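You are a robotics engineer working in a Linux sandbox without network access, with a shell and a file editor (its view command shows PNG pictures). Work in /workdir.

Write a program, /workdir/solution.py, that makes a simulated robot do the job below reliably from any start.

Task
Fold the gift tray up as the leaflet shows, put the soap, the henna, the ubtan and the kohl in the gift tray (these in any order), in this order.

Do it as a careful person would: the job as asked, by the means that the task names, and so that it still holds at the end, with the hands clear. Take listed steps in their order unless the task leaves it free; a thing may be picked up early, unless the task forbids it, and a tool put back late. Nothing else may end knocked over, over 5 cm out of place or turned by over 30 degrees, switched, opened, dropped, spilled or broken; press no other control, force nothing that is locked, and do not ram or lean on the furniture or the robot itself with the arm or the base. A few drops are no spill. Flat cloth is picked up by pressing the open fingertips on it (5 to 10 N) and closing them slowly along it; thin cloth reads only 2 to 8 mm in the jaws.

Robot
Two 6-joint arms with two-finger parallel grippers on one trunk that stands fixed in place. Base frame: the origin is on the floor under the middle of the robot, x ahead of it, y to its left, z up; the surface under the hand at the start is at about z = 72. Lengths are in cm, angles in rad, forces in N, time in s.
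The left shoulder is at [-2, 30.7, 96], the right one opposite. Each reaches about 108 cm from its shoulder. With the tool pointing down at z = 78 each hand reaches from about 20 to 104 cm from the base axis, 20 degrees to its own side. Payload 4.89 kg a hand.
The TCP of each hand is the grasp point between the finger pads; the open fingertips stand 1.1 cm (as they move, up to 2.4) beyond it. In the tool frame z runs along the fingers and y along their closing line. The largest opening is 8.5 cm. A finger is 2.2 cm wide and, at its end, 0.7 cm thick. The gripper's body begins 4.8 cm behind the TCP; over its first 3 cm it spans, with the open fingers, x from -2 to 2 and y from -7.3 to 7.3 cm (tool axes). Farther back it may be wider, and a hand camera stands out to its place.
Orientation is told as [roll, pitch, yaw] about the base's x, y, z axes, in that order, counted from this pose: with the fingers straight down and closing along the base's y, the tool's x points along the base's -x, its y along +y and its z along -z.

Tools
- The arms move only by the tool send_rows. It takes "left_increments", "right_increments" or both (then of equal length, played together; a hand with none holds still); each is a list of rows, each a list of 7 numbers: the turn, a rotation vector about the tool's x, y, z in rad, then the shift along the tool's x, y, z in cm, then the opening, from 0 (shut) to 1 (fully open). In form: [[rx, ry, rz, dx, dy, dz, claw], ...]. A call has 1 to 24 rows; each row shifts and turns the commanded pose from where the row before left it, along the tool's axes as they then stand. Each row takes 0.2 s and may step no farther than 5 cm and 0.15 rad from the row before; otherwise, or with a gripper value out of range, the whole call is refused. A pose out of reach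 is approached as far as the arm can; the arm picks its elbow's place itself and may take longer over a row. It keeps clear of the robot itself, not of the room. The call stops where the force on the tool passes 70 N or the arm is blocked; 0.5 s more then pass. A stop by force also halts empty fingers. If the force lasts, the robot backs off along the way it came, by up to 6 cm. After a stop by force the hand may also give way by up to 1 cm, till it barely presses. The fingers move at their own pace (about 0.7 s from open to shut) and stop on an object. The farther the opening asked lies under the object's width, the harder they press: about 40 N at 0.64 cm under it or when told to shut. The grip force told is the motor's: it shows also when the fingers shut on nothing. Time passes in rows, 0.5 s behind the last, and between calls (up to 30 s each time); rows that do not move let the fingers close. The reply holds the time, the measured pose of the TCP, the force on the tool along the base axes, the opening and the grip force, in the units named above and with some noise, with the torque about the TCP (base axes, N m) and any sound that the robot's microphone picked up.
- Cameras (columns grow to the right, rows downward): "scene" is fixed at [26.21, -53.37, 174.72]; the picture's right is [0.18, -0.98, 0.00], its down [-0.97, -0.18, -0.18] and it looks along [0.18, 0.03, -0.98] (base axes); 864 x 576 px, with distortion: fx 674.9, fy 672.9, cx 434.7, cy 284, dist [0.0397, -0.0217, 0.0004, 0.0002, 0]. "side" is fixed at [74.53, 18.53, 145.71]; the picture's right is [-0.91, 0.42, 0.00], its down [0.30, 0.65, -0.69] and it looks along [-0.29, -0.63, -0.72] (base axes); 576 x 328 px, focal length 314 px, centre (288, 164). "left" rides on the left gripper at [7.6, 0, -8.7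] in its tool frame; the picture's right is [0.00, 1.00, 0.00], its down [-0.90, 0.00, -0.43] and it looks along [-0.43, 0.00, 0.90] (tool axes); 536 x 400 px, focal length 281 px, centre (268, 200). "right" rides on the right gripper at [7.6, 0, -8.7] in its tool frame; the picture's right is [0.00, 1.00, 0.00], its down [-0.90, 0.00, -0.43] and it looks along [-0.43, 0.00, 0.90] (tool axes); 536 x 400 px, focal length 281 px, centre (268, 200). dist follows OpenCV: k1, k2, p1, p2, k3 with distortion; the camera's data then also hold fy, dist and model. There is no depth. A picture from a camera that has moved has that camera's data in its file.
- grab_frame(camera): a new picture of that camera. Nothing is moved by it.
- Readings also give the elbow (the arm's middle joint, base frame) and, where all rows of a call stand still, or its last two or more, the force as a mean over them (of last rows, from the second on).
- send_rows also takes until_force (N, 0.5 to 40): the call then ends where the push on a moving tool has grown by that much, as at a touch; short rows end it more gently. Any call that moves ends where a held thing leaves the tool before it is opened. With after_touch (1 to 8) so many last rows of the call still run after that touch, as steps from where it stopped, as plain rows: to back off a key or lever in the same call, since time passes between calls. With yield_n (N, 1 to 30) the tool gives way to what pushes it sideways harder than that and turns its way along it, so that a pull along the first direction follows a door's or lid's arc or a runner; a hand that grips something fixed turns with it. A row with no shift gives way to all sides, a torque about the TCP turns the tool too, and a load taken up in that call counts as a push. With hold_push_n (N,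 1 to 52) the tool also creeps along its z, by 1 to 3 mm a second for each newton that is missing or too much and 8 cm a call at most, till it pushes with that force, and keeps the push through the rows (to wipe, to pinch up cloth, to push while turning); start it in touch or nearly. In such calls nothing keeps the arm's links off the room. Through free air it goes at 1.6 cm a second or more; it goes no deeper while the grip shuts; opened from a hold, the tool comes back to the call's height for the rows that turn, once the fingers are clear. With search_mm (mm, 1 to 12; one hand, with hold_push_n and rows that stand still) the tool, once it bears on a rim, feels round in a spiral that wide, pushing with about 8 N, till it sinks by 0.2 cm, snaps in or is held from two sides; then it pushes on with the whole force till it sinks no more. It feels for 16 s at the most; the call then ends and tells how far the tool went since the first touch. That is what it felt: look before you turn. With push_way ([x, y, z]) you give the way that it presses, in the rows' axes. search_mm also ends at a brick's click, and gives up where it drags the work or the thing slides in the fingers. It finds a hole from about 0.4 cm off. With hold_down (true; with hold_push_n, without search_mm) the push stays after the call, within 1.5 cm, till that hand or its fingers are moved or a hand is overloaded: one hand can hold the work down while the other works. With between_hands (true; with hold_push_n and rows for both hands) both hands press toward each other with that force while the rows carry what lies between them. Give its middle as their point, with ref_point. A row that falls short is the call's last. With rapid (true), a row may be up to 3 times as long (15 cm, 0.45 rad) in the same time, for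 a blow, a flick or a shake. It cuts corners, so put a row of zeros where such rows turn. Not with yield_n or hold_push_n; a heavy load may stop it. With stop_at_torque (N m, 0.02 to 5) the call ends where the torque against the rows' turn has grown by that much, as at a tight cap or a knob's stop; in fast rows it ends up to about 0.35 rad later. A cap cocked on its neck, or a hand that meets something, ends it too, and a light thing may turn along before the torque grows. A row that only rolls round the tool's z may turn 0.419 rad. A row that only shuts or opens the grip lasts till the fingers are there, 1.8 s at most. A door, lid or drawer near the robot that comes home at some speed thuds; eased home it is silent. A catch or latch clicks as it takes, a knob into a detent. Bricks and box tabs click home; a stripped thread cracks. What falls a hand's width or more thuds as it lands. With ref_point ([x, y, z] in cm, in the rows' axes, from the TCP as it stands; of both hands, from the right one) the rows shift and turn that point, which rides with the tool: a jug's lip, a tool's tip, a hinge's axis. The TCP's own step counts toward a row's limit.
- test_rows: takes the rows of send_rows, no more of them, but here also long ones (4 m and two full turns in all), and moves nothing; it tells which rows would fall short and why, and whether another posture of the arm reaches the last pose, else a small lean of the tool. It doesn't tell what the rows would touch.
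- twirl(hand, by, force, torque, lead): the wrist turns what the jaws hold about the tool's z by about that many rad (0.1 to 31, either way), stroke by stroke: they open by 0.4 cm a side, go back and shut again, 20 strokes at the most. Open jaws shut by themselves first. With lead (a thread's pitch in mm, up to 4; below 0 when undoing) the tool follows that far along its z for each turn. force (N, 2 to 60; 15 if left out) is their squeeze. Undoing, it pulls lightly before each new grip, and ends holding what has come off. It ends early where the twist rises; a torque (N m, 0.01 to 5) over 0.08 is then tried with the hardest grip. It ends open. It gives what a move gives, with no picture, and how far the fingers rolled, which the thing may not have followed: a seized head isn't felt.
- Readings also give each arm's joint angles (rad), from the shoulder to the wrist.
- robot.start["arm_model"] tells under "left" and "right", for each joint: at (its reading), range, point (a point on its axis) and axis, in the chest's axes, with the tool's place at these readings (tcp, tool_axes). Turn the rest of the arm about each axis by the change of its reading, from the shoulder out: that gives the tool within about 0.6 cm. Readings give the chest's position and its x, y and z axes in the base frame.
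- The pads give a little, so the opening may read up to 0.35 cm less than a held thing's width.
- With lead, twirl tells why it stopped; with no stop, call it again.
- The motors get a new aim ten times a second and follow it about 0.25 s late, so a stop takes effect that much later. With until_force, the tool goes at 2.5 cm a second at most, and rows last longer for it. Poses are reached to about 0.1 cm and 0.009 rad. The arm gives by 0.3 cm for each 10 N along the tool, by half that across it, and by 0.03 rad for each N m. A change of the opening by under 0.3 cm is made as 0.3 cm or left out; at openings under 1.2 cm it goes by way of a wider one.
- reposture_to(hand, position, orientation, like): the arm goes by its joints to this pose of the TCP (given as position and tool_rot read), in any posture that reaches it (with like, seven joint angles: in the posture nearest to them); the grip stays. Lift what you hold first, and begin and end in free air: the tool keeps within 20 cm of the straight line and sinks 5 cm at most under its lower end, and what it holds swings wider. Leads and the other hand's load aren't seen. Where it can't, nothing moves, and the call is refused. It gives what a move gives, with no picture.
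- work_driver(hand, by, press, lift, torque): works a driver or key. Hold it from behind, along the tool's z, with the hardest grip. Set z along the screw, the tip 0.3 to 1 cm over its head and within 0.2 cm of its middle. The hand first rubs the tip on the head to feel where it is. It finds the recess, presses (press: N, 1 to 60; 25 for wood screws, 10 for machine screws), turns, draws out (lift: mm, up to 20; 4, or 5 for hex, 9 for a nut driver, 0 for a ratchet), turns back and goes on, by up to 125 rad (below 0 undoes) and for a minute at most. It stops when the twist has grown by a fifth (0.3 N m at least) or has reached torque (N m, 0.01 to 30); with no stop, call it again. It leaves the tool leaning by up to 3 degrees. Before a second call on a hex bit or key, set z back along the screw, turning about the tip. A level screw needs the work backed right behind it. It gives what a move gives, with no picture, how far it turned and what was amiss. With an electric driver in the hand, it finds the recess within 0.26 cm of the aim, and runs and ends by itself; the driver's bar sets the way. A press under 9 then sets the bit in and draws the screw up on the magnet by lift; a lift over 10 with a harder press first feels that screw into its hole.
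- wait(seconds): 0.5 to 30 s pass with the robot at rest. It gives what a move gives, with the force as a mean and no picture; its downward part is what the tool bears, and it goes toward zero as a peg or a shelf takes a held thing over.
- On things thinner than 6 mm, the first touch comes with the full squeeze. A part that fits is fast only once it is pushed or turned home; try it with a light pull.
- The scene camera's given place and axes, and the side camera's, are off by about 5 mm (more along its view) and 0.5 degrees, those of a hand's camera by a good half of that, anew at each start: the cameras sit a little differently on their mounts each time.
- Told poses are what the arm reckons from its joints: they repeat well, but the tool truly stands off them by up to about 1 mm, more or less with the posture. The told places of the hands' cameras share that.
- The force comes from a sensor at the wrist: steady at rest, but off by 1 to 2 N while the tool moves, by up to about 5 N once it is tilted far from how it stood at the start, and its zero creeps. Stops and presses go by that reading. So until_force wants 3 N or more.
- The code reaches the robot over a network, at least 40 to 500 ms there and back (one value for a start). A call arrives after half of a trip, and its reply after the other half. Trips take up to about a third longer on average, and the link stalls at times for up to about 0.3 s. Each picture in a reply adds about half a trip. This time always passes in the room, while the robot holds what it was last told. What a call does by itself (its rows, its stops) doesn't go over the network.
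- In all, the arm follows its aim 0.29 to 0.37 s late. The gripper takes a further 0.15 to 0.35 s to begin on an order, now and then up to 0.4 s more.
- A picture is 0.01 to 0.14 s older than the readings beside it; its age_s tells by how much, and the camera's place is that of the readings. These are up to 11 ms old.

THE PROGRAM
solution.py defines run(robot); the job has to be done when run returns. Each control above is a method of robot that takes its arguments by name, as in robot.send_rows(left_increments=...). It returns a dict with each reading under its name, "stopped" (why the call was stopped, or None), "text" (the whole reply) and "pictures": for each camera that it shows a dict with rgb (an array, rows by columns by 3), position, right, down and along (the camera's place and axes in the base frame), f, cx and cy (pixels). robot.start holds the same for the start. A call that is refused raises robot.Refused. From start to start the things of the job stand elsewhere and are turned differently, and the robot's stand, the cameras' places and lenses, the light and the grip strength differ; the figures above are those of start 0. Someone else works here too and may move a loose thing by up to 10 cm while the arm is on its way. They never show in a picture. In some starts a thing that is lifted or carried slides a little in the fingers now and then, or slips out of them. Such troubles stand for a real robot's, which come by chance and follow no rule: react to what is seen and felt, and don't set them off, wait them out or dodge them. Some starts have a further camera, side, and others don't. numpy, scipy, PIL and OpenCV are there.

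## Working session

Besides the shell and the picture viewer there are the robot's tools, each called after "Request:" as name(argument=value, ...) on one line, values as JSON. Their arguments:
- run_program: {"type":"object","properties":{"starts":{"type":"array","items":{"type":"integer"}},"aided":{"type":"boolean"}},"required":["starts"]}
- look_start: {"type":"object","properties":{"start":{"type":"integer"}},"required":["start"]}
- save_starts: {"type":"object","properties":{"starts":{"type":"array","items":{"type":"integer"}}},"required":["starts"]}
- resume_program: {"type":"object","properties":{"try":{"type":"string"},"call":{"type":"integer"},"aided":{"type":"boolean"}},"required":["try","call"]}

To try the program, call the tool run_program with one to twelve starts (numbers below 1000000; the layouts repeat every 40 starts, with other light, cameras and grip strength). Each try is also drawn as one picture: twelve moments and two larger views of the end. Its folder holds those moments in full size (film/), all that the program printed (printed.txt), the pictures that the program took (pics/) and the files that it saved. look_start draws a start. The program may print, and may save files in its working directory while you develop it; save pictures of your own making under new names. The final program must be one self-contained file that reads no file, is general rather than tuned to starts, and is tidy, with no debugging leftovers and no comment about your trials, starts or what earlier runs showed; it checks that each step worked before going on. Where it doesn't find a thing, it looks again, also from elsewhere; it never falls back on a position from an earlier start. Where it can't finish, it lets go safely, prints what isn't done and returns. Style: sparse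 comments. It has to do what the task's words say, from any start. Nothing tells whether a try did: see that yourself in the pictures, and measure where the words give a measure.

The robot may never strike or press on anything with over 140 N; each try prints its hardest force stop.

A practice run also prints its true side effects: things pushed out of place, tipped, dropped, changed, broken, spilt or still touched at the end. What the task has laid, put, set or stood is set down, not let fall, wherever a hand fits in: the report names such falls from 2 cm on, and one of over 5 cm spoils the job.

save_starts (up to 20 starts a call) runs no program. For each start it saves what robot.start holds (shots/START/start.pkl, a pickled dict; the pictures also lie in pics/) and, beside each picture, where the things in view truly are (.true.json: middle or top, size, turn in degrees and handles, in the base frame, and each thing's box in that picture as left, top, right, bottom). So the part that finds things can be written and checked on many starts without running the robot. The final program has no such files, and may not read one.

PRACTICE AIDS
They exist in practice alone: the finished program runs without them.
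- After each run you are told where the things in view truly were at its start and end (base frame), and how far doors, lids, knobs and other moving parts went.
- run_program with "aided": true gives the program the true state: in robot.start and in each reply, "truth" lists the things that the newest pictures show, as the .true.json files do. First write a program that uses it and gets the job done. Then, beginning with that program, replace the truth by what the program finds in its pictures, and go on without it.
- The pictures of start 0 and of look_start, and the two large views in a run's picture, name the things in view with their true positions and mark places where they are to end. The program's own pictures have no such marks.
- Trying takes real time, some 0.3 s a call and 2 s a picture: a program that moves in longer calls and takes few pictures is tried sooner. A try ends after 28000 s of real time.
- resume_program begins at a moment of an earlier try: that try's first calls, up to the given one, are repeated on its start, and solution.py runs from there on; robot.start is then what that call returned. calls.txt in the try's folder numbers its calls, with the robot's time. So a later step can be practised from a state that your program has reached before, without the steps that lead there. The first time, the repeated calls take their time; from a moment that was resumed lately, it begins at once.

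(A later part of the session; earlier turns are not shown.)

```bash
cd /workdir; cat src/2_vision.py
```

```text
NEIGHBOURS = vec(*[step for step in product((0, -1, 1), repeat=3) if any(step)])
BALL = NEIGHBOURS / np.linalg.norm(NEIGHBOURS, axis=1, keepdims=True)
# Edges of an open finger in tool axes: two ends, and the way from the dark to the light side.
PAD_EDGES = vec(((1.1, 4.45, 0.67), (1.1, 4.9, 0.67), Z), ((0.7, 4.25, 0.88), (-0.7, 4.25, 0.88), Z),
                ((-1.1, 4.31, 0.42), (-1.1, 4.31, -2.38), -Y), ((1.1, 4.43, 0.52), (1.1, 4.43, -2.48), Y),
                ((1.1, 4.97, -1.08), (1.1, 4.97, -2.48), -Y), ((1.1, 4.45, -2.76), (1.1, 4.9, -2.76), Z))


class View:
    """A picture, sorted by colour into table, card and the rest, less what the arms hide."""

    def __init__(self, picture, links, weight=1.0):
        self.camera, self.weight = picture, weight
        self.mount(np.zeros(6))
        self.rgb = cv2.GaussianBlur(np.asarray(picture['rgb'], np.float32), (0, 0), 0.8)
        self.clear = ~self.paint([np.vstack([a + 1.15 * r * BALL, b + 1.15 * r * BALL])
                                  for a, b, r in links if np.linalg.norm(b - self.eye) > 4])
        red, green, blue = np.log(self.rgb + 12).transpose(2, 0, 1)
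        tones = np.dstack([red - blue, green - (red + blue) / 2, blue])
        bluish = self.clear & (tones[..., 0] < -0.2) & (abs(tones[..., 1] - 0.04) < 0.08)
        tones -= np.median(tones[bluish], 0) if bluish.sum() > 2000 else (-0.4, 0.04, 4.8)
        self.warm, self.green, self.light = tones.transpose(2, 0, 1)
        blue = (self.warm < 0.27) & (self.green < 0.15) & (self.light > -0.9)
        level = cv2.blur(self.light * blue, (41, 41)) / (cv2.blur(1.0 * blue, (41, 41)) + 1e-3)
        self.table = blue & (self.light > level - 0.33)
        self.card = ~self.table & (self.green < -0.065) & (self.light > -1.2)

    def mount(self, error):
        """Sets the camera off its told place by a shift and a turn in its own axes."""
        axes = vec(*[self.camera[name] for name in ('right', 'down', 'along')]).T
        self.eye = self.camera['position'] + axes @ error[:3]
        self.axes = axes @ turn(error[3:], 1)

    def project(self, points):
        camera = self.camera
        x, y, depth = np.moveaxis((points - self.eye) @ self.axes, -1, 0)
        x, y = x / np.maximum(depth, 0.5), y / np.maximum(depth, 0.5)
        if camera.get('dist') is not None:
            k1, k2, p1, p2, k3 = camera['dist']
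            r = np.minimum(x * x + y * y, 1.2)
            gain, near = 1 + r * (k1 + r * (k2 + r * k3)), r < 1.2
            x, y = (x * gain + near * (2 * p1 * x * y + p2 * (r + 2 * x * x)),
                    y * gain + near * (2 * p2 * x * y + p1 * (r + 2 * y * y)))
        return np.stack([camera['f'] * x + camera['cx'] - 0.5,
                         camera.get('fy', camera['f']) * y + camera['cy'] - 0.5], -1)

    def ground(self, column, row, height):
        """Roughly where a pixel's ray meets a level above the table."""
        camera = self.camera
        ray = self.axes @ (column - camera['cx'], row - camera['cy'], camera['f'])
        return (self.eye + ray * (TABLE_Z + height - self.eye[2]) / ray[2])[:2]

    def paint(self, solids, spot=None):
        """The pixels that convex solids cover."""
        points = np.vstack(solids) if spot is None else to_base(spot, np.vstack(solids))
        pixels, depths = self.project(points), (points - self.eye) @ self.axes[:, 2] - 0.5
        mask, last = np.zeros(self.rgb.shape[:2], np.uint8), 0
        for solid in solids:
            own, last = slice(last, last + len(solid)), last + len(solid)
            outline = pixels[own]
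            if depths[own].min() < 0:
                outline = self.project(cut_off(points[own], depths[own]))
            if len(outline):
                hull = cv2.convexHull(np.round(outline * 16).astype(np.int32))
                cv2.fillConvexPoly(mask, hull, 1, cv2.LINE_8, 4)
        return mask.view(bool)

    def sample(self, image, points):
        """Values of an image at a grid of points, 0 outside the picture."""
        pixels = self.project(points).astype(np.float32)
        return cv2.remap(image.astype(np.float32), pixels, None, cv2.INTER_LINEAR)

    def ballot(self, votes):
        return self, (votes * self.clear * self.weight).astype(np.float32)

    def votes(self, own, table):
        """For each pixel, how much it speaks for a thing of that colour on the table."""
        rest = np.where(self.paint([prism(rectangle(*TABLE_SIZE), 0, 0)], table), 0.3, -0.3)
        return np.where(self.table, -1, np.where(own, 1, rest))


def cut_off(corners, depths):
    """The corners of that part of a convex solid whose depth is positive."""
    ahead = depths > 0
    share = (depths[ahead, None] / (depths[ahead, None] - depths[~ahead]))[..., None]
    cuts = corners[ahead, None] * (1 - share) + corners[~ahead] * share
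    return np.vstack([corners[ahead], cuts.reshape(-1, 3)])


def mount_error(view, pose):
    """How a hand's camera sits off its told place, from where it shows the open fingers."""
    edges = np.vstack([PAD_EDGES, PAD_EDGES * (1, -1, 1)]) @ pose[1].T
    points = pose[0] + np.linspace(edges[:, 0], edges[:, 1], 12).reshape(-1, 3)
    across = np.tile(edges[:, 2], (12, 1))
    shade = np.log(view.rgb.sum(2) + 30)

    def misfit(error):
        view.mount(error)
        dark, light = (map_coordinates(shade, view.project(points + k * across).T[::-1], order=1)
                       for k in (-0.035, 0.035))
        return 0.004 * error[3:] @ error[3:] - np.tanh(2 * (light - dark)).mean()

    shifts = vec(*product(np.arange(-1, 1.05, 0.1), repeat=3))
    dark, light = (view.sample(shade, points + k * across - shifts[:, None] @ view.axes.T)
                   for k in (-0.1, 0.1))
    rough = shifts[np.tanh(2.5 * (light - dark)).mean(1).argmax()]
    return minimize(misfit, vec(*rough, 0, 0, 0), options=dict(eps=0.002, maxiter=40)).x


def support(ballots, solids, spot):
    return sum(float(votes[view.paint(solids, spot)].sum()) for view, votes in ballots)


def fit(ballots, solids, spot, step=1.0, finest=0.05):
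    """Shifts and turns a shape until its outline gathers the most votes."""
    degrees_per_cm = np.degrees(1 / np.abs(np.vstack(solids)[:, :2]).max())
    best = support(ballots, solids, spot)
    while step >= finest:
        before = best
        for change in NEIGHBOURS * (step, step, step * degrees_per_cm):
            score = support(ballots, solids, moved(spot, *change))
            if score > best:
                best, spot = score, moved(spot, *change)
        if best == before:
            step /= 2
    return spot


def search(ballots, solids, yaws):
    """The best spot for a flat shape anywhere round the robot, to about 2 cm."""
    xs, ys = np.arange(-20, 150, 2.0), np.arange(-140, 140, 2.0)
    grid = np.stack(np.meshgrid(xs, ys, [TABLE_Z]), -1)[:, :, 0]
    plan = sum(view.sample(votes, grid) for view, votes in ballots)
    found = []
    for yaw in yaws:
        stamp = np.zeros((81, 81), np.float32)
        for solid in solids:
            corners = np.round((solid @ turn(Z, yaw).T)[:, :2] / 2 + 40).astype(np.int32)
            cv2.fillConvexPoly(stamp, cv2.convexHull(corners), 1)
        scores = cv2.filter2D(plan, -1, stamp, borderType=cv2.BORDER_CONSTANT)
        _, score, _, (column, row) = cv2.minMaxLoc(scores)
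        found.append((score, xs[column], ys[row], yaw))
    return vec(*max(found)[1:])


def find_table(views):
    ballots = [view.ballot(view.table - 0.4) for view in views]
    top = [prism(rectangle(*TABLE_SIZE), 0, 0)]
    return fit(ballots, top, search(ballots, top, range(-165, -10, 5)), 2, 0.2)


def find_blank(views, table):
    ballots = [view.ballot(view.card - 0.5) for view in views]
    blank = tray_shape(flat_folds())
    return fit(ballots, blank, search(ballots, blank, table[2] + np.arange(-90, 90, 6)), 1, 0.1)


def find_leaflet(views, table, tray_solids):
    ballots = []
    for view in views:
        white = (view.warm < 0.65) & (view.light > -0.1) & ~view.card
        ballots.append(view.ballot(view.votes(white, table) * ~view.paint(tray_solids)))
    shape = leaflet_shape()
    spots = [moved(table, x, y) for x in range(-42, 43, 6) for y in range(-20, 21, 5)]
    return fit(ballots, shape, max(spots, key=lambda spot: support(ballots, shape, spot)), 2, 0.2)


def follow_tray(views, tray, folds, table, leaflet):
    """Where the tray now lies near that spot, and the share of its outline that it fills."""
    shape = tray_shape(folds)
    ballots = []
    for view in views:
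        votes = view.votes(view.card, table)
        if leaflet is not None:
            votes = np.where(view.paint(leaflet_shape(), leaflet), view.card - 0.7, votes)
        ballots.append(view.ballot(votes))
    spots = [moved(tray, x, y) for x, y in product(range(-12, 13, 3), repeat=2)]
    tray = fit(ballots, shape, max(spots, key=lambda spot: support(ballots, shape, spot)))
    folded = folds[-1, 0] == folds[1, 0] == LOCKED
    seen = np.concatenate([(~view.table if folded else view.card)[view.paint(shape, tray) & view.clear]
                           for view in views])
    return tray, seen.sum() / max(len(seen), 2000)


def crease_angle(view, tray, folds, crease):
    """The angle of a standing wall or ear, from the fluted edge that it shows; else 0."""
    sx, sy = crease
    angles = np.arange(-30 if sx else 40, 126.0)
    if sx:
        along = np.arange(1.5, 6.1, 0.1)
        up = np.interp(along, *np.transpose(EAR[:1:-1]))
        edge = np.column_stack([along, up, 0 * along])
        lines = [on_wall(sy, folds[0, sy], on_ear(sx, angle, edge)) for angle in angles]
    else:
        edge = np.arange(-10, 10, 0.1)[:, None] * X + WALL * Y
        lines = [on_wall(sy, angle, edge) for angle in angles]
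    lines = to_base(tray, lines)
    green = view.sample(view.rgb[..., 1], lines)
    usable = view.sample(view.clear & ~view.table, lines) > 0.5
    ripple = np.abs(green[:, :-8] + green[:, 8:] - 2 * green[:, 4:-4])
    scores = (np.minimum(ripple, 60) * (usable[:, :-8] & usable[:, 8:])).mean(1)
    scores = np.convolve(scores, np.ones(3) / 3, 'same')
    return angles[scores.argmax()] if scores.max() > 8 else 0


def end_state(view, tray, folds, sx):
    """Whether an end lies flat, has sprung half open or is locked, by its outline."""
    ballots = [view.ballot(view.card - 0.5)]
    return max((FLAT, RAISED, SPRUNG, LOCKED),
               key=lambda state: support(ballots, tray_shape({**folds, (sx, 0): state}), tray))


def hue_of(rgb):
    return np.degrees(np.arctan2(rgb @ (0, np.sqrt(3), -np.sqrt(3)), rgb @ (2, -1, -1)))


def name_by_colour(rgb):
    red, green, blue = np.moveaxis(rgb, -1, 0)
    hue = hue_of(rgb)
    return np.select([(hue > 80) & (green - blue > 15), (red - blue < 55) & (red < 215), hue > 38],
                     ['henna', 'kohl', 'ubtan'], 'soap')


def find_goods(view, table, known_solids):
    """The goods that a picture shows lying free on the table, by name."""
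    top = view.paint([prism(rectangle(*np.subtract(TABLE_SIZE, 1)), 0, 0)], table)
    free = view.clear & ~view.paint(known_solids)
    blobs = (top & free & ~view.table).astype(np.uint8)
    count, labels = cv2.connectedComponents(cv2.morphologyEx(blobs, cv2.MORPH_OPEN, np.ones((7, 7))))
    found = {}
    for label in range(1, count):
        blob = labels == label
        core = cv2.erode(blob.astype(np.uint8), np.ones((5, 5))).view(bool)
        name = str(name_by_colour(view.rgb[core].mean(0)))
        shape = good_shape(name)
        ballots = [(view, (np.where(blob, 1, np.where(view.table, -1, -0.2)) * free))]
        row, column = np.argwhere(blob).mean(0)
        x, y = view.ground(column, row, GOODS[name][2] / 2)
        spot = max((vec(x, y, yaw) for yaw in range(0, 180, 15)),
                   key=lambda spot: support(ballots, shape, spot))
        if not 0.4 < blob.sum() / max(view.paint(shape, spot).sum(), 1) < 2:
            continue
        spot = fit(ballots, shape, spot, 0.5)
        outline = view.paint(shape, spot)
        whole = cv2.contourArea(cv2.convexHull(view.project(to_base(spot, shape[0])).astype('f')))
        match = (outline & blob).sum() / max((outline | blob).sum(), whole)
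        if match > max(0.73, found.get(name, (0,))[0]):
            found[name] = match, spot
    return {name: spot for name, (_, spot) in found.items()}


def find_packed(view, tray):
    """The goods that a picture from above shows in the folded tray, as spots of the tray."""
    inside = view.paint([prism(rectangle(*INSIDE), 0, 3.5)], tray) & view.clear
    card = view.paint([prism(rectangle(*INSIDE), 0, WALL)], tray) & view.clear & view.card
    tones = np.dstack([hue_of(view.rgb), np.log(view.rgb + 12) @ (1, -1, 0), view.rgb @ (1, -1, 0)])
    usual = np.median(tones[card], 0)
    hue, (_, redness, richness) = tones[..., 0] - usual[0], (tones / usual).transpose(2, 0, 1)
    odd = inside & ((np.hypot(hue / 10, (redness - 1.1) / 0.6) > 1) | (richness < 0.55))
    names, found = name_by_colour(view.rgb), {}
    for name in GOODS:
        shape = [good_shape(name)[0] + CARD * Z]
        ballots = [view.ballot(np.where(odd, np.where(names == name, 1, 0.2), -1))]
        grid = product(range(-8, 9, 2), range(-4, 5, 2), range(0, 180, 180 if name in JARS else 30))
        spot = max((moved(tray, *place) for place in grid),
                   key=lambda spot: support(ballots, shape, spot))
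        if odd[view.paint(shape, spot)].mean() > 0.3:
            spot = fit(ballots, shape, spot, 0.5)
        outline = view.paint(shape, spot)
        if odd[outline].mean() > 0.6 and (odd & (names == name))[outline].mean() > 0.3:
            found[name] = vec(*to_local(tray, centre(spot))[:2], spot[2] - tray[2])
            odd &= ~outline
    return found
```

```bash
cd /workdir; cat src/5_bench.py; cat dev/tail.py dev/log.sh dev/mv.sh
```

```text
class Bench:
    """Looks at the table and moves the tray and the goods about on it."""

    def __init__(self, robot):
        self.room = Room()
        self.arms = Arms(robot, self.room)
        self.fixed_cameras = [name for name in robot.start['pictures'] if name not in SIDE]
        self.table_views = []
        self.holder = self.stage = None
        self.turn_gain = 1.4

    def overview(self, x):
        """A picture from a hand high over that part of the table, where one gets there."""
        for hand, y in product(('left', 'right') if x < -25 else ('right', 'left'), (-12, -4, -20)):
            pose = tip_pose(self.room.table, (x, y, 32), -90, OPEN)
            if self.room.comfort([(hand, pose)]) > 0.3:
                self.arms.rest(OTHER[hand])
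                self.arms.travel(hand, pose)
                return [self.arms.view(hand)]
        return []

    def survey(self):
        """Finds the table, the tray, the leaflet and the goods that lie on the table."""
        room, arms = self.room, self.arms
        if room.table is None:
            views = self.table_views = [arms.view(name) for name in (*self.fixed_cameras, *SIDE)]
            room.table = find_table(views)
            room.tray = find_blank(views, room.table)
            room.leaflet = find_leaflet(views, room.table, room.tray_solids())
        for x in (to_local(room.table, centre(room.tray))[0], -30, 30):
            views = self.overview(x) + [arms.view(name) for name in self.fixed_cameras]
            if len(self.table_views) < 10:
                self.table_views += views
                room.table = find_table(self.table_views)
            near = find_blank(views, room.table) if room.folds == flat_folds() else room.tray
            tray, share = follow_tray(views, near, room.folds, room.table, room.leaflet)
            if share > 0.7:
                break
        else:
            raise Unfinished('the gift tray was not found')
        room.tray = tray
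        room.leaflet = find_leaflet(views, room.table, room.tray_solids())
        for view in reversed(views):
            self.note_goods(view)

    def note_goods(self, view):
        """Updates the goods from a picture, forgets those that are gone, and names the seen."""
        room = self.room
        known = room.tray_solids() + [to_base(room.leaflet, leaflet_shape()[0])]
        for name, spot in list(room.goods.items()):
            place = view.paint(good_shape(name), spot)
            if place.sum() > 150 and (view.table & view.clear)[place].mean() > 0.9:
                del room.goods[name]
        found = find_goods(view, room.table, known)
        room.goods.update(found)
        return list(found)

    def seek(self, names):
        """Looks from place to place until these goods are found."""
        for place in (*self.fixed_cameras, -40, 35, 0, -20, 20, 50, -55):
            if all(name in self.room.goods for name in names):
                break
            fixed = place in self.fixed_cameras
            for view in [self.arms.view(place)] if fixed else self.overview(place):
                self.note_goods(view)

    def track(self, view):
        """Updates the tray from a picture and tells how far it has moved."""
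        room = self.room
        tray, share = follow_tray([view], room.tray, room.folds, room.table, room.leaflet)
        if share < 0.6:
            raise Stopped('the tray is not where it was')
        room.tray, change = tray, tray - room.tray
        return np.linalg.norm(change * (1, 1, 0.2))

    def tray_moved(self, view):
        room = self.room
        tray, share = follow_tray([view], room.tray, room.folds, room.table, room.leaflet)
        return share < 0.6 or np.linalg.norm((tray - room.tray) * (1, 1, 0.1)) > 0.8

    def look(self, hand):
        self.arms.travel(hand, look_pose(self.room.tray, hand))
        return self.arms.view(hand)

    def inspect(self, hand):
        """Looks down on the folded tray, for its place and for what lies in it."""
        arms, room = self.arms, self.room
        arms.rest(OTHER[hand])
        for _ in range(3):
            arms.travel(hand, inspect_pose(room.tray, arms.aim[hand][2] if arms.load[hand] else OPEN))
            view = arms.view(hand)
            if self.track(view) < 1:
                break
        if not arms.load[hand]:
            room.packed = find_packed(view, room.tray)

    def holds(self, hand, y):
        wanted = hold_pose(self.room.tray, hand, y, CARD)[0]
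        return (self.holder == hand and self.arms.force(hand)[2] > 35
                and np.linalg.norm(self.arms.pose(hand)[0] - wanted) < 1.3)

    def hold(self, hand, y):
        arms, tray = self.arms, self.room.tray
        self.let_go()
        arms.travel(hand, hold_pose(tray, hand, y, 10))
        arms.move(hand, [hold_pose(tray, hand, y, 1)], until_force=15)
        self.holder = hand
        press = dict(hold_push_n=46, hold_down=True, push_way=(-arms.aim[hand][1][2]).tolist())
        arms.move(hand, [arms.aim[hand]] * 6, **press)
        arms.aim_here(hand)
        # Bracing toward the wall that is next keeps the tray from giving way to the other hand.
        brace = 8 * np.sign(y) * turn(Z, tray[2]) @ Y
        for _ in range(2):
            position, axes, opening = arms.aim[hand]
            position = position + (arms.force(hand) * (1, 1, 0) - brace) / STIFFNESS
            arms.move(hand, [(position, axes, opening)] * 3, **press)

    def let_go(self):
        hand, self.holder = self.holder, None
        if hand:
            self.arms.lift(hand, 10)
            self.arms.aim_here(hand)

    def back_off(self):
        """Takes both hands straight up from whatever they were at."""
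        arms = self.arms
        for hand in SIDE:
            if hand != self.holder:
                arms.feel(hand, [at_height(arms.aim[hand], 17)], 1.5)
        self.let_go()
        self.stage = None
        for hand in SIDE:
            if arms.carries(hand):
                self.put_by(hand, [self.room.tray], PACKING)

    def leave(self):
        """Sets down whatever is still held and takes the hands clear."""
        arms = self.arms
        with suppress(Stopped, Unfinished):
            self.back_off()
        for hand in SIDE:
            with suppress(Stopped):
                if arms.carries(hand):
                    drop = TABLE_Z - arms.tip(hand)[2]
                    arms.feel(hand, [raised(arms.aim[hand], drop)], 0.4, until_force=5)
                    arms.release(hand)
                arms.move(hand, [at_height(arms.aim[hand], 17)], 1.5)

    def take_station(self, stages):
        """Brings the tray to where one of the stages can be done, with the goods out of the way."""
        room = self.room
        self.let_go()
        self.survey()
        goal, stage, ease = room.best_station(stages)
        for _ in range(16):
            there = room.station_comfort(room.tray, stage) > 0.6 * ease
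            route = [room.tray] if there else room.route(goal)
            names = route and room.in_the_way(route, stage)
            hands = names and room.clearing_hands(names[0], route, stage)
            if not route or names and not hands:
                goal, stage, ease = room.best_station(stages)
            elif names:
                self.put_by(self.pick(names[0], hands), route, stage)
            elif there:
                self.stage = stage
                return
            else:
                self.slide_tray(route)
        raise Stopped('the tray did not come to its place')

    def slide_tray(self, route):
        """Presses open fingertips on the tray's floor and takes it part of the way."""
        arms, room = self.arms, self.room
        start = room.tray
        leg = [spot for spot in route[:10] if abs(spot[2] - start[2]) < 13]

        def press(spot, x, height):
            # The fingertips slip as they turn the tray, so they turn farther than it should.
            lead = (self.turn_gain - 1) * (spot[2] - start[2])
            return tip_pose(spot, (x, 0, height), lead - 90, OPEN)

        def reach(hand, x):
            eases = [room.comfort([(hand, press(spot, x, z)) for z in (0, 16)]) for spot in leg]
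            return np.clip(np.minimum.accumulate(eases), 0, 0.5)

        hand, x = max(product(SIDE, (0, -2, 2)), key=lambda way: np.sqrt(reach(*way)).sum())
        leg = leg[:max((reach(hand, x) > 0.1).sum(), 1)]
        arms.rest(OTHER[hand])
        arms.travel(hand, press(start, x, 16))
        if self.track(arms.view(hand)) > 1.5:
            return
        arms.move(hand, [press(start, x, 1)], until_force=12)
        arms.move(hand, [press(start, x, -0.15)], 0.3)
        arms.move(hand, [press(spot, x, -0.15) for spot in leg], 1.2)
        arms.lift(hand, 16)
        room.tray = leg[-1]
        view = arms.view(hand)
        self.track(view)
        self.note_goods(view)
        if abs(leg[-1][2] - start[2]) > 3:
            share = (room.tray[2] - start[2]) / (leg[-1][2] - start[2])
            self.turn_gain = np.clip(self.turn_gain / max(share, 0.5), 1, 3)

    def pick(self, name, hands=SIDE):
        """Takes a thing from the table and tells with which hand."""
        arms, room = self.arms, self.room
        width = GOODS[name][1]
        for _ in range(6):
            self.seek([name])
            if name not in room.goods:
                raise Stopped(f'the {name} was not found')
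            grips = [grip for grip in room.grips(name, room.goods[name]) if grip[1] in hands]
            if not grips:
                self.draw_out(name)
                continue
            _, hand, spot = grips[0]
            arms.rest(OTHER[hand])
            arms.travel(hand, grip_pose(spot, 11, OPEN))
            for height in (4, 0):
                if name not in self.note_goods(arms.view(hand)):
                    room.goods.pop(name, None)
                    break
                change = room.goods[name] - spot
                change[2] = 0 if name in JARS else wrap(change[2], 180)
                if np.linalg.norm(change * (1, 1, 0.1)) > 1.2:
                    break
                spot = spot + change
                if height:
                    arms.move(hand, [grip_pose(spot, height, OPEN)], 1.5)
                    continue
                arms.move(hand, [grip_pose(spot, 4, width + 2)] * 3)
                arms.move(hand, [grip_pose(spot, 0.2, width + 2)], 0.4, until_force=6)
                arms.set_opening(hand, width - 0.35)
                if arms.reading[hand + '_finger_force'] > 5:
                    arms.load[hand] = name
                    del room.goods[name]
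                    arms.move(hand, [raised(arms.aim[hand], CARRY_HEIGHT)], 2)
                    return hand
                arms.set_opening(hand, width + 2)
                arms.lift(hand, 11)
            arms.move(hand, [at_height(arms.aim[hand], 12.5)])
        raise Stopped(f'the {name} could not be gripped')

    def set_down(self, hand, over, spot, floor, leeway=1.5):
        """Lowers the held thing until it stands and lets go; comes back up if it is stopped too high."""
        arms = self.arms
        grip = arms.aim[hand][2]
        way = [grip_pose(over, 6, grip), grip_pose(spot, 4, grip), grip_pose(spot, floor + 1, grip)]
        if not arms.feel(hand, way, 0.4, until_force=5):
            arms.feel(hand, [grip_pose(spot, floor - 0.35, grip)], 0.15, until_force=5)
        if not arms.carries(hand):
            raise Stopped('the thing slipped out of the fingers')
        down = arms.tip(hand)[2] - TABLE_Z - GRIP_HEIGHT - floor < leeway
        if down:
            arms.release(hand)
        arms.move(hand, [at_height(arms.aim[hand], 11)], 1.2)
        return down

    def put_by(self, hand, route, stage):
        """Sets the held thing on a free part of the table, clear of the work to come."""
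        arms, room, name = self.arms, self.room, self.arms.load[hand]
        for spot in room.free_places(name, hand, route, stage, arms.tip(hand)):
            arms.travel(hand, grip_pose(spot, CARRY_HEIGHT, arms.aim[hand][2]))
            self.note_goods(arms.view(hand))
            if (room.goods_gap(to_base(spot, rim_of(good_shape(name))), name) > 2.5
                    and self.set_down(hand, spot, spot, 0)):
                room.goods[name] = spot
                return
        raise Unfinished(f'there is no free place for the {name}')

    def draw_out(self, name):
        """Draws a thing that no hand can grip to a better place, with a fingertip on its top."""
        arms, room = self.arms, self.room
        start, top = room.goods[name], GOODS[name][2]
        rim = rim_of(good_shape(name))
        least = min(1.5, room.goods_gap(to_base(start, rim), name), room.gaps(to_base(start, rim)).min())

        def free(spot):
            points = to_base(spot, rim)
            return (min(room.goods_gap(points, name), room.gaps(points).min()) > least - 0.3
                    and room.table_margin(centre(spot)) > 4)

        for length, tilt in product((6, 10, 14, 18, 22, 26), (0, 20, 35, 50)):
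            for hand, bearing in product(SIDE, range(0, 360, 15)):
                way = vec(*cos_sin(bearing), 0) * length
                first, last = (tip_pose(vec(*spot[:2], bearing), (0, 0, top + 1.1 * cos_sin(tilt)[1]),
                                        -90, 0, (tilt, 0)) for spot in (start, start + way))
                poses = [(hand, raised(pose, z)) for pose in (first, last) for z in (0, 8)]
                if (room.comfort(poses, 0.3) >= 0.3
                        and all(free(spot) for spot in np.linspace(start, start + way, 12))
                        and any(grip[0] > 0.6 for grip in room.grips(name, start + way))):
                    arms.rest(OTHER[hand])
                    arms.travel(hand, raised(first, 8))
                    self.note_goods(arms.view(hand))
                    if np.hypot(*(room.goods.get(name, start + 9) - start)[:2]) > 0.6:
                        return
                    arms.move(hand, [raised(first, 1)], until_force=6)
                    arms.feel(hand, [raised(first, -1.2)], 0.15, until_force=3)
                    position, axes, _ = raised(arms.aim[hand], -0.1)
                    arms.move(hand, [(position, axes, 0), (position + way, axes, 0)], 0.8)
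                    arms.lift(hand, 8)
                    room.goods[name] = start + way
                    self.note_goods(arms.view(hand))
                    return
        raise Unfinished(f'the {name} is out of reach')




# ---- development tail ----
import builtins, traceback, time
np.set_printoptions(precision=2, suppress=True, linewidth=200)
TRUTH = {}; FRESH = {}; NOW = [0, 0]
def log(*a):
    with open('log.txt', 'a') as f: builtins.print(f'[{NOW[0]} {NOW[1]:.0f}s]', *a, file=f)
class Spy:
    def __init__(s, r): s.r = r; s.start = r.start; s.Refused = r.Refused; s.note(r.start)
    def note(s, rep):
        if rep.get('truth') and rep.get('pictures'):
            FRESH.clear(); FRESH.update({t['name']: t for t in rep['truth']}); TRUTH.update(FRESH)
        NOW[1] = rep.get('t', NOW[1])
        for l in rep.get('text', '').split('\n'):
            if any(w in l.lower() for w in ('click', 'thud', 'sound', 'heard', 'crack')): log('SOUND', l[:200])
    def __getattr__(s, n):
        def call(**kw):
            rep = getattr(s.r, n)(**kw); NOW[0] += 1; s.note(rep)
            if n == 'send_rows':
                h = 'left' if 'left_increments' in kw else 'right'
                with open('moves.txt', 'a') as f:
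                    R = JOB[0].room.tray if JOB and JOB[0].room.tray is not None else vec(0, 0, 0); g = OTHER[h]
                    ax = Rotation.from_euler('xyz', rep[h + '_tool_rot']).as_matrix() @ DOWN
                    fr = [x for x in traceback.extract_stack() if x.name not in ('call', 'feel', 'move', 'wrapped')][-1]
                    builtins.print(NOW[0], fr.name, fr.lineno, h[0], 'tip', to_local(R, vec(*rep[h + '_position']) + ax[:, 2] * tip_length(min(8.5, rep[h + '_opening']))), 'F', (vec(*rep[h + '_wrist_force']) @ turn(Z, R[2])).round(1), 'w', rep[h + '_opening'], rep[h + '_finger_force'], 'oF', (vec(*rep[g + '_wrist_force']) @ turn(Z, R[2])).round(0), (rep['stopped'] or '')[:60], file=f)
            return rep
        return call
JOB = []
def spy(cls, name, after=None):
    f = getattr(cls, name)
    def wrapped(self, *a, **kw):
        try: r = f(self, *a, **kw)
        except Stopped as e:
            if not hasattr(e, 'told'): e.told = 1; log('STOPPED in', name, [x.name + str(x.lineno) for x in traceback.extract_tb(e.__traceback__)][1:], str(e)[:200])
            raise
        try: after and after(self, r, *a)
        except Exception as e: log('LOGERR', name, repr(e))
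        return r
    setattr(cls, name, wrapped)
def err(spot, name):
    t = FRESH.get(name)
    return t and vec(*(spot[:2] - t['centre'][:2]), 0 if name in JARS else wrap(spot[2] - t['yaw'], 180)).round(1).tolist()
def angles():
    return ' '.join(f"{''.join(w[0] for w in n.split()[2:])}={t['now']:.0f}" for n, t in sorted(FRESH.items()) if abs(t.get('now', 0)) > 0.5)
loc = lambda r, s: vec(*to_local(r.table, centre(s))[:2], s[2] - r.table[2]).round(1).tolist()
def on_track(s, r, v):
    e = err(s.room.tray, 'gift tray')
    if r > 0.6 or e and max(abs(e[0]), abs(e[1])) > 0.25: log('  track moved %.1f err' % r, e)
spy(Bench, 'track', on_track)
spy(Bench, 'look', lambda s, r, h: (h, 1) in SEEN or SEEN.add((h, 1)) or log('camera', h, np.array(s.arms.mount_errors[h]).round(2).tolist())); SEEN = set()
spy(Room, 'best_station', lambda s, r, st: log('station', r[1], 'stay' if r[0] is s.tray else (loc(s, s.tray), loc(s, r[0])), 'ease %.2f' % r[2], 'goods', ''.join(n[0] for n in s.goods)))
spy(Bench, 'slide_tray', lambda s, r, route: log('slid to', loc(s.room, s.room.tray), 'gain %.1f' % s.turn_gain))
spy(Bench, 'pick', lambda s, r, n, *a: log('picked', n, r, s.arms.reading[r + '_opening'], s.arms.reading[r + '_finger_force']))
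spy(Bench, 'set_down', lambda s, r, h, o, spot, fl, *a: log('set', r, vec(*to_local(s.room.tray, centre(spot))[:2], spot[2] - s.room.tray[2]).round(1), fl))
spy(Bench, 'tray_moved', lambda s, r, v: log('close', r, (follow_tray([v], s.room.tray, s.room.folds, s.room.table, s.room.leaflet)[0] - s.room.tray).round(1), 'was off', err(s.room.tray, 'gift tray')))
spy(Bench, 'inspect', lambda s, r, h: log('packed', h[0], {n[0]: (p - PLACES[n])[:2].round(1).tolist() for n, p in s.room.packed.items()}))
spy(Bench, 'draw_out', lambda s, r, n: log('drew', n, s.room.goods.get(n)))
for n in ('survey', 'hold', 'take_station', 'seek', 'back_off'): spy(Bench, n)
spy(Job, 'prise', lambda s, r, h, c, *a: log('prise', h, None if r is None else r - c))
spy(Job, 'measure', lambda s, r, h, c: log('measure', c, 'over %.0f' % s.overfold[c], r, 'wall', s.room.folds[0, c[1]], '|', angles()))
spy(Job, 'close_end', lambda s, r, h: log('end', h, r, angles()))
for n in ('raise_wall', 'turn_ear', 'put_in'): spy(Job, n)
spy(Job, '__init__', lambda s, r, robot: JOB.append(s))
real_run = run
def run(robot):
    try: real_run(Spy(robot)); log('END')
    except BaseException: log(traceback.format_exc()[-1500:])
def print(*a): log(*a)
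#!/bin/bash
# log.sh N [grep pattern] : logs of the last N runs
cd /workdir; for d in $(ls -d runs/* | tail -${1:-1}); do echo "== $d"; grep -E "${2:-.}" $d/log.txt | sed 's/  */ /g; s/\[ /[/g; s/ \]/]/g; s/np.float64//g' | cut -c1-330; done
#!/bin/bash
# mv.sh RUN from to
awk -v a=$2 -v b=$3 '$1>=a && $1<=b' /workdir/runs/$1/moves.txt | sed 's/  */ /g; s/\[ /[/g; s/ \]/]/g' | cut -c1-${4:-140}
```

```bash
cd /workdir; dev/log.sh 10 'STOPPED|None|Trouble|close T| end |SOUND' | cut -c1-260
```

```text
== runs/047_start46
[155 424s] SOUND heard: click, click
[168 444s] end left True bw=88 fw=88 lfe=90 liw=86 low=90 lwt=93 rbe=83 rfe=83
[198 526s] STOPPED in close_end ['close_end1467', 'move882'] stopped in row 17 (left hand): the force on the tool passed its limit at 71 N (the readings are from after the stop); the commanded pose is now the measured one
[224 596s] end right False bw=88 fw=89 lfe=90 liw=87 low=90 lwt=93 rbe=83 rfe=83 riw=34 row=15
[240 637s] end right False bw=88 fw=88 lfe=90 liw=87 low=90 lwt=92 rbe=70 rfe=70 riw=4 row=13
[248 664s] end right False bw=87 fw=88 lfe=90 liw=87 low=90 lwt=92 rbe=83 rfe=83 riw=6 row=19
[256 692s] end right False bw=88 fw=88 lfe=90 liw=87 low=90 lwt=92 rbe=76 rfe=75 riw=4 row=18
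[264 720s] end right False bw=88 fw=88 lfe=90 liw=88 low=90 lwt=92 rbe=83 rfe=83 riw=4 row=18
[264 720s] Trouble: an end wall is not locked
== runs/047_start48
[249 635s] SOUND heard: click, click
[262 655s] end left True bw=88 fw=88 lbe=85 lfe=82 rbe=90 riw=86 row=90 rwt=93
[303 771s] SOUND heard: click, click
[315 793s] end right True bw=89 fw=89 lbe=90 liw=86 low=90 lwt=95 rbe=90 riw=87 row=90 rwt=93
== runs/047_start49
[192 538s] SOUND heard: click, click
[203 559s] end right True bw=88 fw=88 lbe=83 lfe=84 rfe=90 riw=87 row=90 rwt=92
[235 664s] SOUND heard: click, click
[247 684s] end left True bw=89 fw=89 lbe=90 liw=86 low=90 lwt=93 rfe=90 riw=87 row=90 rwt=92
== runs/047_start51
[198 545s] SOUND heard: click, click
[209 565s] end right True bw=88 fw=88 lbe=81 lfe=84 rfe=90 riw=86 row=90 rwt=94
[250 678s] SOUND heard: click, click
[263 702s] end left True bw=89 fw=89 lfe=90 liw=86 low=90 lwt=93 rfe=90 riw=86 row=90 rwt=94
== runs/047_start58
[34 85s] STOPPED in pick ['pick1200', 'move882'] stopped in row 5 (right hand): the held thing left the tool; the commanded pose is now the measured one
[48 118s] STOPPED in pick ['pick1200', 'move882'] stopped in row 5 (right hand): the held thing left the tool; the commanded pose is now the measured one
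[225 659s] SOUND heard: click, click
[237 681s] end left True bw=88 fw=88 lfe=90 liw=86 low=90 lwt=95 rbe=83 rfe=85
[277 803s] SOUND heard: click, click
[287 821s] end right True bw=89 fw=89 lfe=90 liw=86 low=90 lwt=94 rfe=90 riw=86 row=90 rwt=93
[322 904s] STOPPED in pick ['pick1200', 'move882'] stopped in row 5 (right hand): the held thing left the tool; the commanded pose is now the measured one
== runs/047_start59
[204 543s] SOUND heard: click, click
[214 561s] end right True bw=88 fw=88 lbe=82 lfe=83 rfe=90 riw=86 row=90 rwt=95
[249 658s] SOUND heard: click, click
[260 678s] end left True bw=89 fw=89 lfe=90 liw=86 low=90 lwt=93 rfe=90 riw=86 row=90 rwt=94
[278 714s] STOPPED in pick ['pick1200', 'move882'] stopped in row 5 (right hand): the held thing left the tool; the commanded pose is now the measured one
== runs/047_start63
[173 506s] STOPPED in close_end ['close_end1458', 'move882'] stopped in row 3 (right hand): the force on the tool passed its limit at 70 N (the readings are from after the stop); the commanded pose is now the measured one
[201 597s] SOUND heard: click, click
[215 623s] end left True bw=88 fw=88 lfe=90 liw=86 low=90 lwt=93 rbe=83 rfe=85
[246 728s] SOUND heard: click, click
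[257 749s] end right True bw=89 fw=89 lfe=90 liw=87 low=90 lwt=93 rfe=90 riw=86 row=90 rwt=95
== runs/047_start64
[213 559s] SOUND heard: click, click
[224 577s] end right True bw=88 fw=88 lbe=82 lfe=84 rfe=90 riw=86 row=90 rwt=94
[260 681s] SOUND heard: click, click
[273 704s] end left True bw=89 fw=89 lbe=90 lfe=90 liw=86 low=90 lwt=93 rfe=90 riw=86 row=90 rwt=94
== runs/047_start67
[88 203s] prise left None
[192 516s] SOUND heard: click, click
[204 537s] end right True bw=88 fw=88 lbe=90 liw=86 low=90 lwt=95 rbe=84 rfe=82
[245 652s] SOUND heard: click, click
[257 670s] end left True bw=89 fw=89 lbe=90 liw=86 low=90 lwt=94 rbe=90 riw=86 row=90 rwt=93
== runs/047_start68
[174 488s] SOUND heard: click, click
[185 506s] end right True bw=88 fw=88 lbe=81 lfe=85 rfe=90 riw=86 row=90 rwt=94
[221 608s] SOUND heard: click, click
[234 630s] end left True bw=89 fw=89 lfe=90 liw=86 low=90 lwt=93 rfe=90 riw=86 row=90 rwt=94
```

```bash
cd /workdir; sed -n '1455,1470p' solution.py; dev/mv.sh 047_start46 168 226 170; echo; dev/mv.sh 047_start63 158 180 170; sed -n '/\[16[0-9] /,$p' runs/047_start46/log.txt | cut -c1-200 | head -20
```

```text
        else:
            arms.travel(hand, tip(15.2, 14))
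            arms.move(hand, [tip(15.2, 0.3)], until_force=12)
            arms.move(hand, [upright(a) for a in np.linspace(1, 90, 21)])
            room.folds[k, 0] = RAISED
            arms.move(hand, [rolled(a) for a in np.linspace(0, 90, 14)])
            room.folds[k, 0] = ROLLED
            arms.move(hand, [jaws(opening / 2 - 2.87, 7.08, opening) for opening in (0, 2, 4)]
                      + [jaws(0.9, 7.08, 5.4)] * 4 + [jaws(0.9, 6, 5.4)] * 4)
        # The jaws rise as they close, which lifts the tabs over the floor.
        pinch = ((0.3, 5.5, 5), (0.2, 4.5, 4.4), (0.2, 3.2, 3.8), (0.2, 2, 3.3), (0.2, 2.2, 2.6),
                 (0.2, 2.45, 2), (0.2, 2.7, 1.4), (0.15, 3.1, 0.8), (-0.2, 3.1, 0))
        arms.move(hand, [jaws(*stop) for stop in pinch for _ in range(5)])
        room.folds[k, 0] = SPRUNG
        if 0.7 < arms.pose(hand)[2] < 1.15:
            self.lock_tabs(hand, jaws)
169 lift 885 r tip [3.62 -0.36 8.23] F [-0.9 0.4 1.] w 0.0 29.0 oF [-0. -0. -0.] 
170 travel 928 l tip [-56.08 35.99 32.05] F [0. -0.2 -0.1] w 0.0 29.1 oF [-1. 1. 1.] 
171 travel 928 r tip [0.81 4.41 31.99] F [-0.3 0. 0.1] w 8.48 0.0 oF [-0. -0. 0.] 
175 travel 928 r tip [10.07 -1. 20.04] F [-0.4 -0. 0.2] w 0.0 28.9 oF [-0. -0. -0.] 
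177 travel 928 l tip [-3.99 -0.07 9.98] F [0.1 -0.5 -0.3] w 0.0 28.6 oF [-0. 0. 0.] 
178 hold 1069 l tip [-4.02 -0. 0.96] F [0.4 -0.7 -0.2] w 0.0 29.3 oF [-1. 0. 0.] 
179 hold 1072 l tip [-4.02 -0. 0.43] F [-11.1 -0.4 44.2] w 0.0 26.0 oF [-0. -0. -0.] 
180 hold 1079 l tip [-4.02 0. 0.45] F [0.6 0.4 44.7] w 0.0 26.0 oF [-1. -0. 0.] 
181 hold 1079 l tip [-4.02 0. 0.45] F [-1.2 -1.1 46.7] w 0.0 25.1 oF [-0. -0. 0.] 
183 travel 928 r tip [20.59 0.1 10.25] F [-0.7 0.2 0.7] w 8.53 0.2 oF [-1. -1. 47.] 
184 prise 1354 r tip [20.75 0.06 0.96] F [-0.6 -0.1 0.8] w 8.53 0.1 oF [-1. -1. 47.] 
185 prise 1355 r tip [20.68 0.02 0.13] F [-1.3 0.5 1.5] w 8.53 0.2 oF [-1. -1. 46.] stopped in row 7 (right hand): the force on the tool changed
186 prise 1362 r tip [19.59 0.05 0.15] F [1.6 -0. 3.6] w 8.53 0.0 oF [-1. -1. 47.] 
187 prise 1362 r tip [19.5 0.03 0.15] F [10.1 1.6 1.9] w 8.55 0.2 oF [-1. -1. 47.] 
188 prise 1362 r tip [19.49 0.03 0.14] F [13.5 1.2 1.7] w 8.55 0.2 oF [-2. -1. 47.] 
189 prise 1373 r tip [17.64 0.03 5.31] F [3.8 -1.1 1.3] w 8.53 0.1 oF [-2. -1. 46.] 
191 prise 1376 r tip [20.52 0.05 2.93] F [-0.8 0. 0.1] w 8.53 0.1 oF [-2. -1. 47.] 
192 prise 1378 r tip [20.62 0.03 7.89] F [-0.7 -0. -0.1] w 8.53 0.0 oF [-1. -1. 46.] 
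193 travel 928 r tip [25.89 0.02 13.83] F [-0.3 0.2 0.2] w 0.0 28.7 oF [-2. -1. 47.] 
194 close_end 1457 r tip [25.8 -0.01 0.22] F [0.2 -0.4 0.4] w 0.0 28.6 oF [-1. -1. 47.] 
195 close_end 1458 r tip [11.9 0. 10.69] F [0.8 -0.7 0.7] w 0.0 25.4 oF [-1. -1. 46.] 
196 close_end 1460 r tip [7.79 0.08 7.15] F [-0.5 -1.4 2.9] w 0.0 26.2 oF [-2. -1. 47.] 
197 close_end 1462 r tip [8.93 0.08 6.36] F [0.9 0.8 7.8] w 5.51 1.9 oF [-1. -1. 46.] 
198 close_end 1467 r tip [10.47 0.09 4.52] F [-1. 0.3 3.5] w 4.37 4.6 oF [0. -0. 0.] stopped in row 17 (left hand): the force on the tool passed 
199 back_off 1092 r tip [10.47 0.08 9.43] F [-0.3 -0.4 -0.3] w 2.65 0.1 oF [-0. -0. 2.] stopped in row 4 (right hand): the held thing left the tool;
200 back_off 1092 r tip [10.44 0.09 14.69] F [-0.2 -0. -0.6] w 2.65 0.1 oF [-0. -0. 0.] 
201 lift 885 l tip [-4.31 -0.04 10.49] F [0.3 -0.6 0.1] w 0.0 29.1 oF [-0. -0. -1.] 
202 travel 928 l tip [-56.4 35.71 31.96] F [-0.3 0.1 0.] w 0.0 28.7 oF [-0. 0. -0.] 
203 travel 928 r tip [0.65 4.42 32.03] F [0.1 0.2 -0.1] w 8.53 0.1 oF [-0. -0. -0.] 
207 travel 928 r tip [10.07 -1. 20.06] F [-0.6 0. 0.1] w 0.0 28.2 oF [-0. 0. 0.] 
209 travel 928 l tip [-3.91 0.07 10.03] F [0.3 0.2 0.4] w 0.0 29.2 oF [-0. -0. 0.] 
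210 hold 1069 l tip [-4.01 0.06 1.03] F [0.2 -0.2 0.4] w 0.0 28.2 oF [-0. -0. 0.] 
211 hold 1072 l tip [-3.96 0.05 0.45] F [-11.3 -0.5 43.8] w 0.0 26.4 oF [-1. 0. 0.] 
212 hold 1079 l tip [-3.97 0.04 0.46] F [0.5 0.7 44.5] w 0.0 25.6 oF [-1. -0. 0.] 
213 hold 1079 l tip [-3.97 0.04 0.46] F [0.3 0.8 46.2] w 0.0 25.9 oF [-1. -0. 0.] 
215 travel 928 r tip [26.04 0.01 14.] F [-0.6 0. 0.4] w 0.0 27.5 oF [0. 1. 46.] 
216 close_end 1457 r tip [26.11 0.03 0.33] F [-0.3 -0.2 0.3] w 0.0 27.5 oF [0. 1. 46.] 
217 close_end 1458 r tip [12.06 0.02 10.71] F [0.1 0.1 -0.1] w 0.0 27.6 oF [1. 1. 46.] 
218 close_end 1460 r tip [8.01 0.1 7.08] F [-0.7 0.5 0.7] w 0.0 25.6 oF [0. 0. 46.] 
219 close_end 1462 r tip [9.13 0.02 6.01] F [-1. 0.2 1.6] w 5.41 0.5 oF [0. 1. 46.] 
220 close_end 1467 r tip [9.72 0.04 2.25] F [-2.4 -0.5 1.6] w 2.68 0.0 oF [1. 1. 46.] 
221 close_end 1467 r tip [10.69 0.01 3.12] F [-0.6 -0.2 2.] w 0.31 31.1 oF [0. 1. 46.] 
222 close_end 1471 r tip [10.52 0.05 10.99] F [-0.5 -0. -0.5] w 3.59 0.1 oF [1. 1. 46.] 
223 travel 928 r tip [9.97 -0.96 19.97] F [-0.3 0.3 -0.4] w 0.0 26.0 oF [0. 1. 46.] 
225 lift 885 l tip [-6.13 0.04 7.66] F [0.3 -0.1 -0.1] w 0.0 28.4 oF [-0. -0. -0.] 
226 travel 928 l tip [-4.03 0.01 10.04] F [0.1 -0.2 0.2] w 0.0 29.0 oF [-1. -0. -0.] 

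159 turn_ear 1419 l tip [-13.14 2.8 12.01] F [0.5 -0.2 -0.5] w 0.0 18.8 oF [-0. 0. 45.] 
160 travel 928 l tip [-9.91 -1.03 19.98] F [0.1 -0.1 -0.4] w 0.0 18.4 oF [-0. 0. 46.] 
162 travel 928 l tip [-20.75 0.02 10.28] F [0.5 -0.3 0.3] w 8.53 0.0 oF [-0. -0. 46.] 
163 prise 1354 l tip [-20.65 -0.02 1.05] F [0.7 -0.6 0.4] w 8.53 0.1 oF [-0. -0. 45.] 
164 prise 1355 l tip [-20.7 -0.02 0.15] F [0.3 -0.6 0.8] w 8.53 0.1 oF [0. -0. 46.] stopped in row 7 (left hand): the force on the tool changed 
165 prise 1362 l tip [-19.48 0.03 0.12] F [-2.7 -0.5 4.5] w 8.53 0.0 oF [-0. -0. 45.] 
166 prise 1362 l tip [-19.4 0.03 0.07] F [-10.8 -0.2 5.6] w 8.55 0.3 oF [1. -0. 45.] 
167 prise 1373 l tip [-17.69 0.02 5.35] F [-4.5 0.9 1.2] w 8.55 0.2 oF [0. -0. 46.] 
169 prise 1376 l tip [-20.38 0. 2.94] F [0.6 -0.3 -0.1] w 8.53 0.0 oF [0. -1. 45.] 
170 prise 1378 l tip [-20.4 -0.06 7.88] F [0.4 -0.3 -0.5] w 8.53 0.1 oF [0. -0. 45.] 
171 travel 928 l tip [-25.68 -0.01 13.96] F [0.4 -0.6 -0.5] w 0.0 20.0 oF [0. -0. 46.] 
172 close_end 1457 l tip [-25.8 -0.01 0.18] F [0.5 -0.4 0.2] w 0.0 19.2 oF [0. -0. 46.] 
173 close_end 1458 l tip [-24.61 0.02 0.08] F [0.5 -0.4 0.3] w 0.0 19.6 oF [1. -4. 8.] stopped in row 3 (right hand): the force on the tool passed 
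174 back_off 1092 l tip [-24.72 0.02 14.64] F [-0. -0.3 -0.5] w 0.0 20.0 oF [2. -2. 5.] 
175 lift 885 r tip [4.07 -0.19 10.37] F [-0.1 -0.5 -0.2] w 0.0 18.1 oF [0. -0. -0.] 
176 travel 928 l tip [-68.82 24.1 32.03] F [0.4 -0.4 -0.1] w 0.0 19.9 oF [1. -1. 0.] 
177 travel 928 r tip [0.28 0.64 32.03] F [0.3 -1.7 -0.9] w 8.53 0.0 oF [0. -0. 0.] 
[168 444s] end left True bw=88 fw=88 lfe=90 liw=86 low=90 lwt=93 rbe=83 rfe=83
[174 455s] station ('end', 'right') stay ease 0.89 goods sukh
[192 499s] prise right [-0.16  0.   -0.11]
[198 526s] STOPPED in close_end ['close_end1467', 'move882'] stopped in row 17 (left hand): the force on the tool passed its limit at 71 N (the readings are from after the stop); the commanded pose is
[206 539s] station ('end', 'right') stay ease 0.93 goods sukh
[224 596s]   track moved 1.7 err [1.3, -1.0, -0.7]
[224 596s] end right False bw=88 fw=89 lfe=90 liw=87 low=90 lwt=93 rbe=83 rfe=83 riw=34 row=15
[232 610s]   track moved 0.1 err [1.4, -1.1, -0.5]
[240 637s]   track moved 0.2 err [1.3, -1.0, -0.7]
[240 637s] end right False bw=88 fw=88 lfe=90 liw=87 low=90 lwt=92 rbe=70 rfe=70 riw=4 row=13
[248 664s]   track moved 0.1 err [1.1, -0.9, -0.7]
[248 664s] end right False bw=87 fw=88 lfe=90 liw=87 low=90 lwt=92 rbe=83 rfe=83 riw=6 row=19
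[256 692s]   track moved 0.1 err [1.1, -0.8, -0.7]
[256 692s] end right False bw=88 fw=88 lfe=90 liw=87 low=90 lwt=92 rbe=76 rfe=75 riw=4 row=18
[264 720s]   track moved 0.1 err [1.1, -0.9, -0.7]
[264 720s] end right False bw=88 fw=88 lfe=90 liw=88 low=90 lwt=92 rbe=83 rfe=83 riw=4 row=18
[264 720s] Trouble: an end wall is not locked
[268 726s] Not done: folding the gift tray, putting the soap in the tray, putting the henna in the tray, putting the ubtan in the tray, putting the kohl in the tray
[268 726s] END
```

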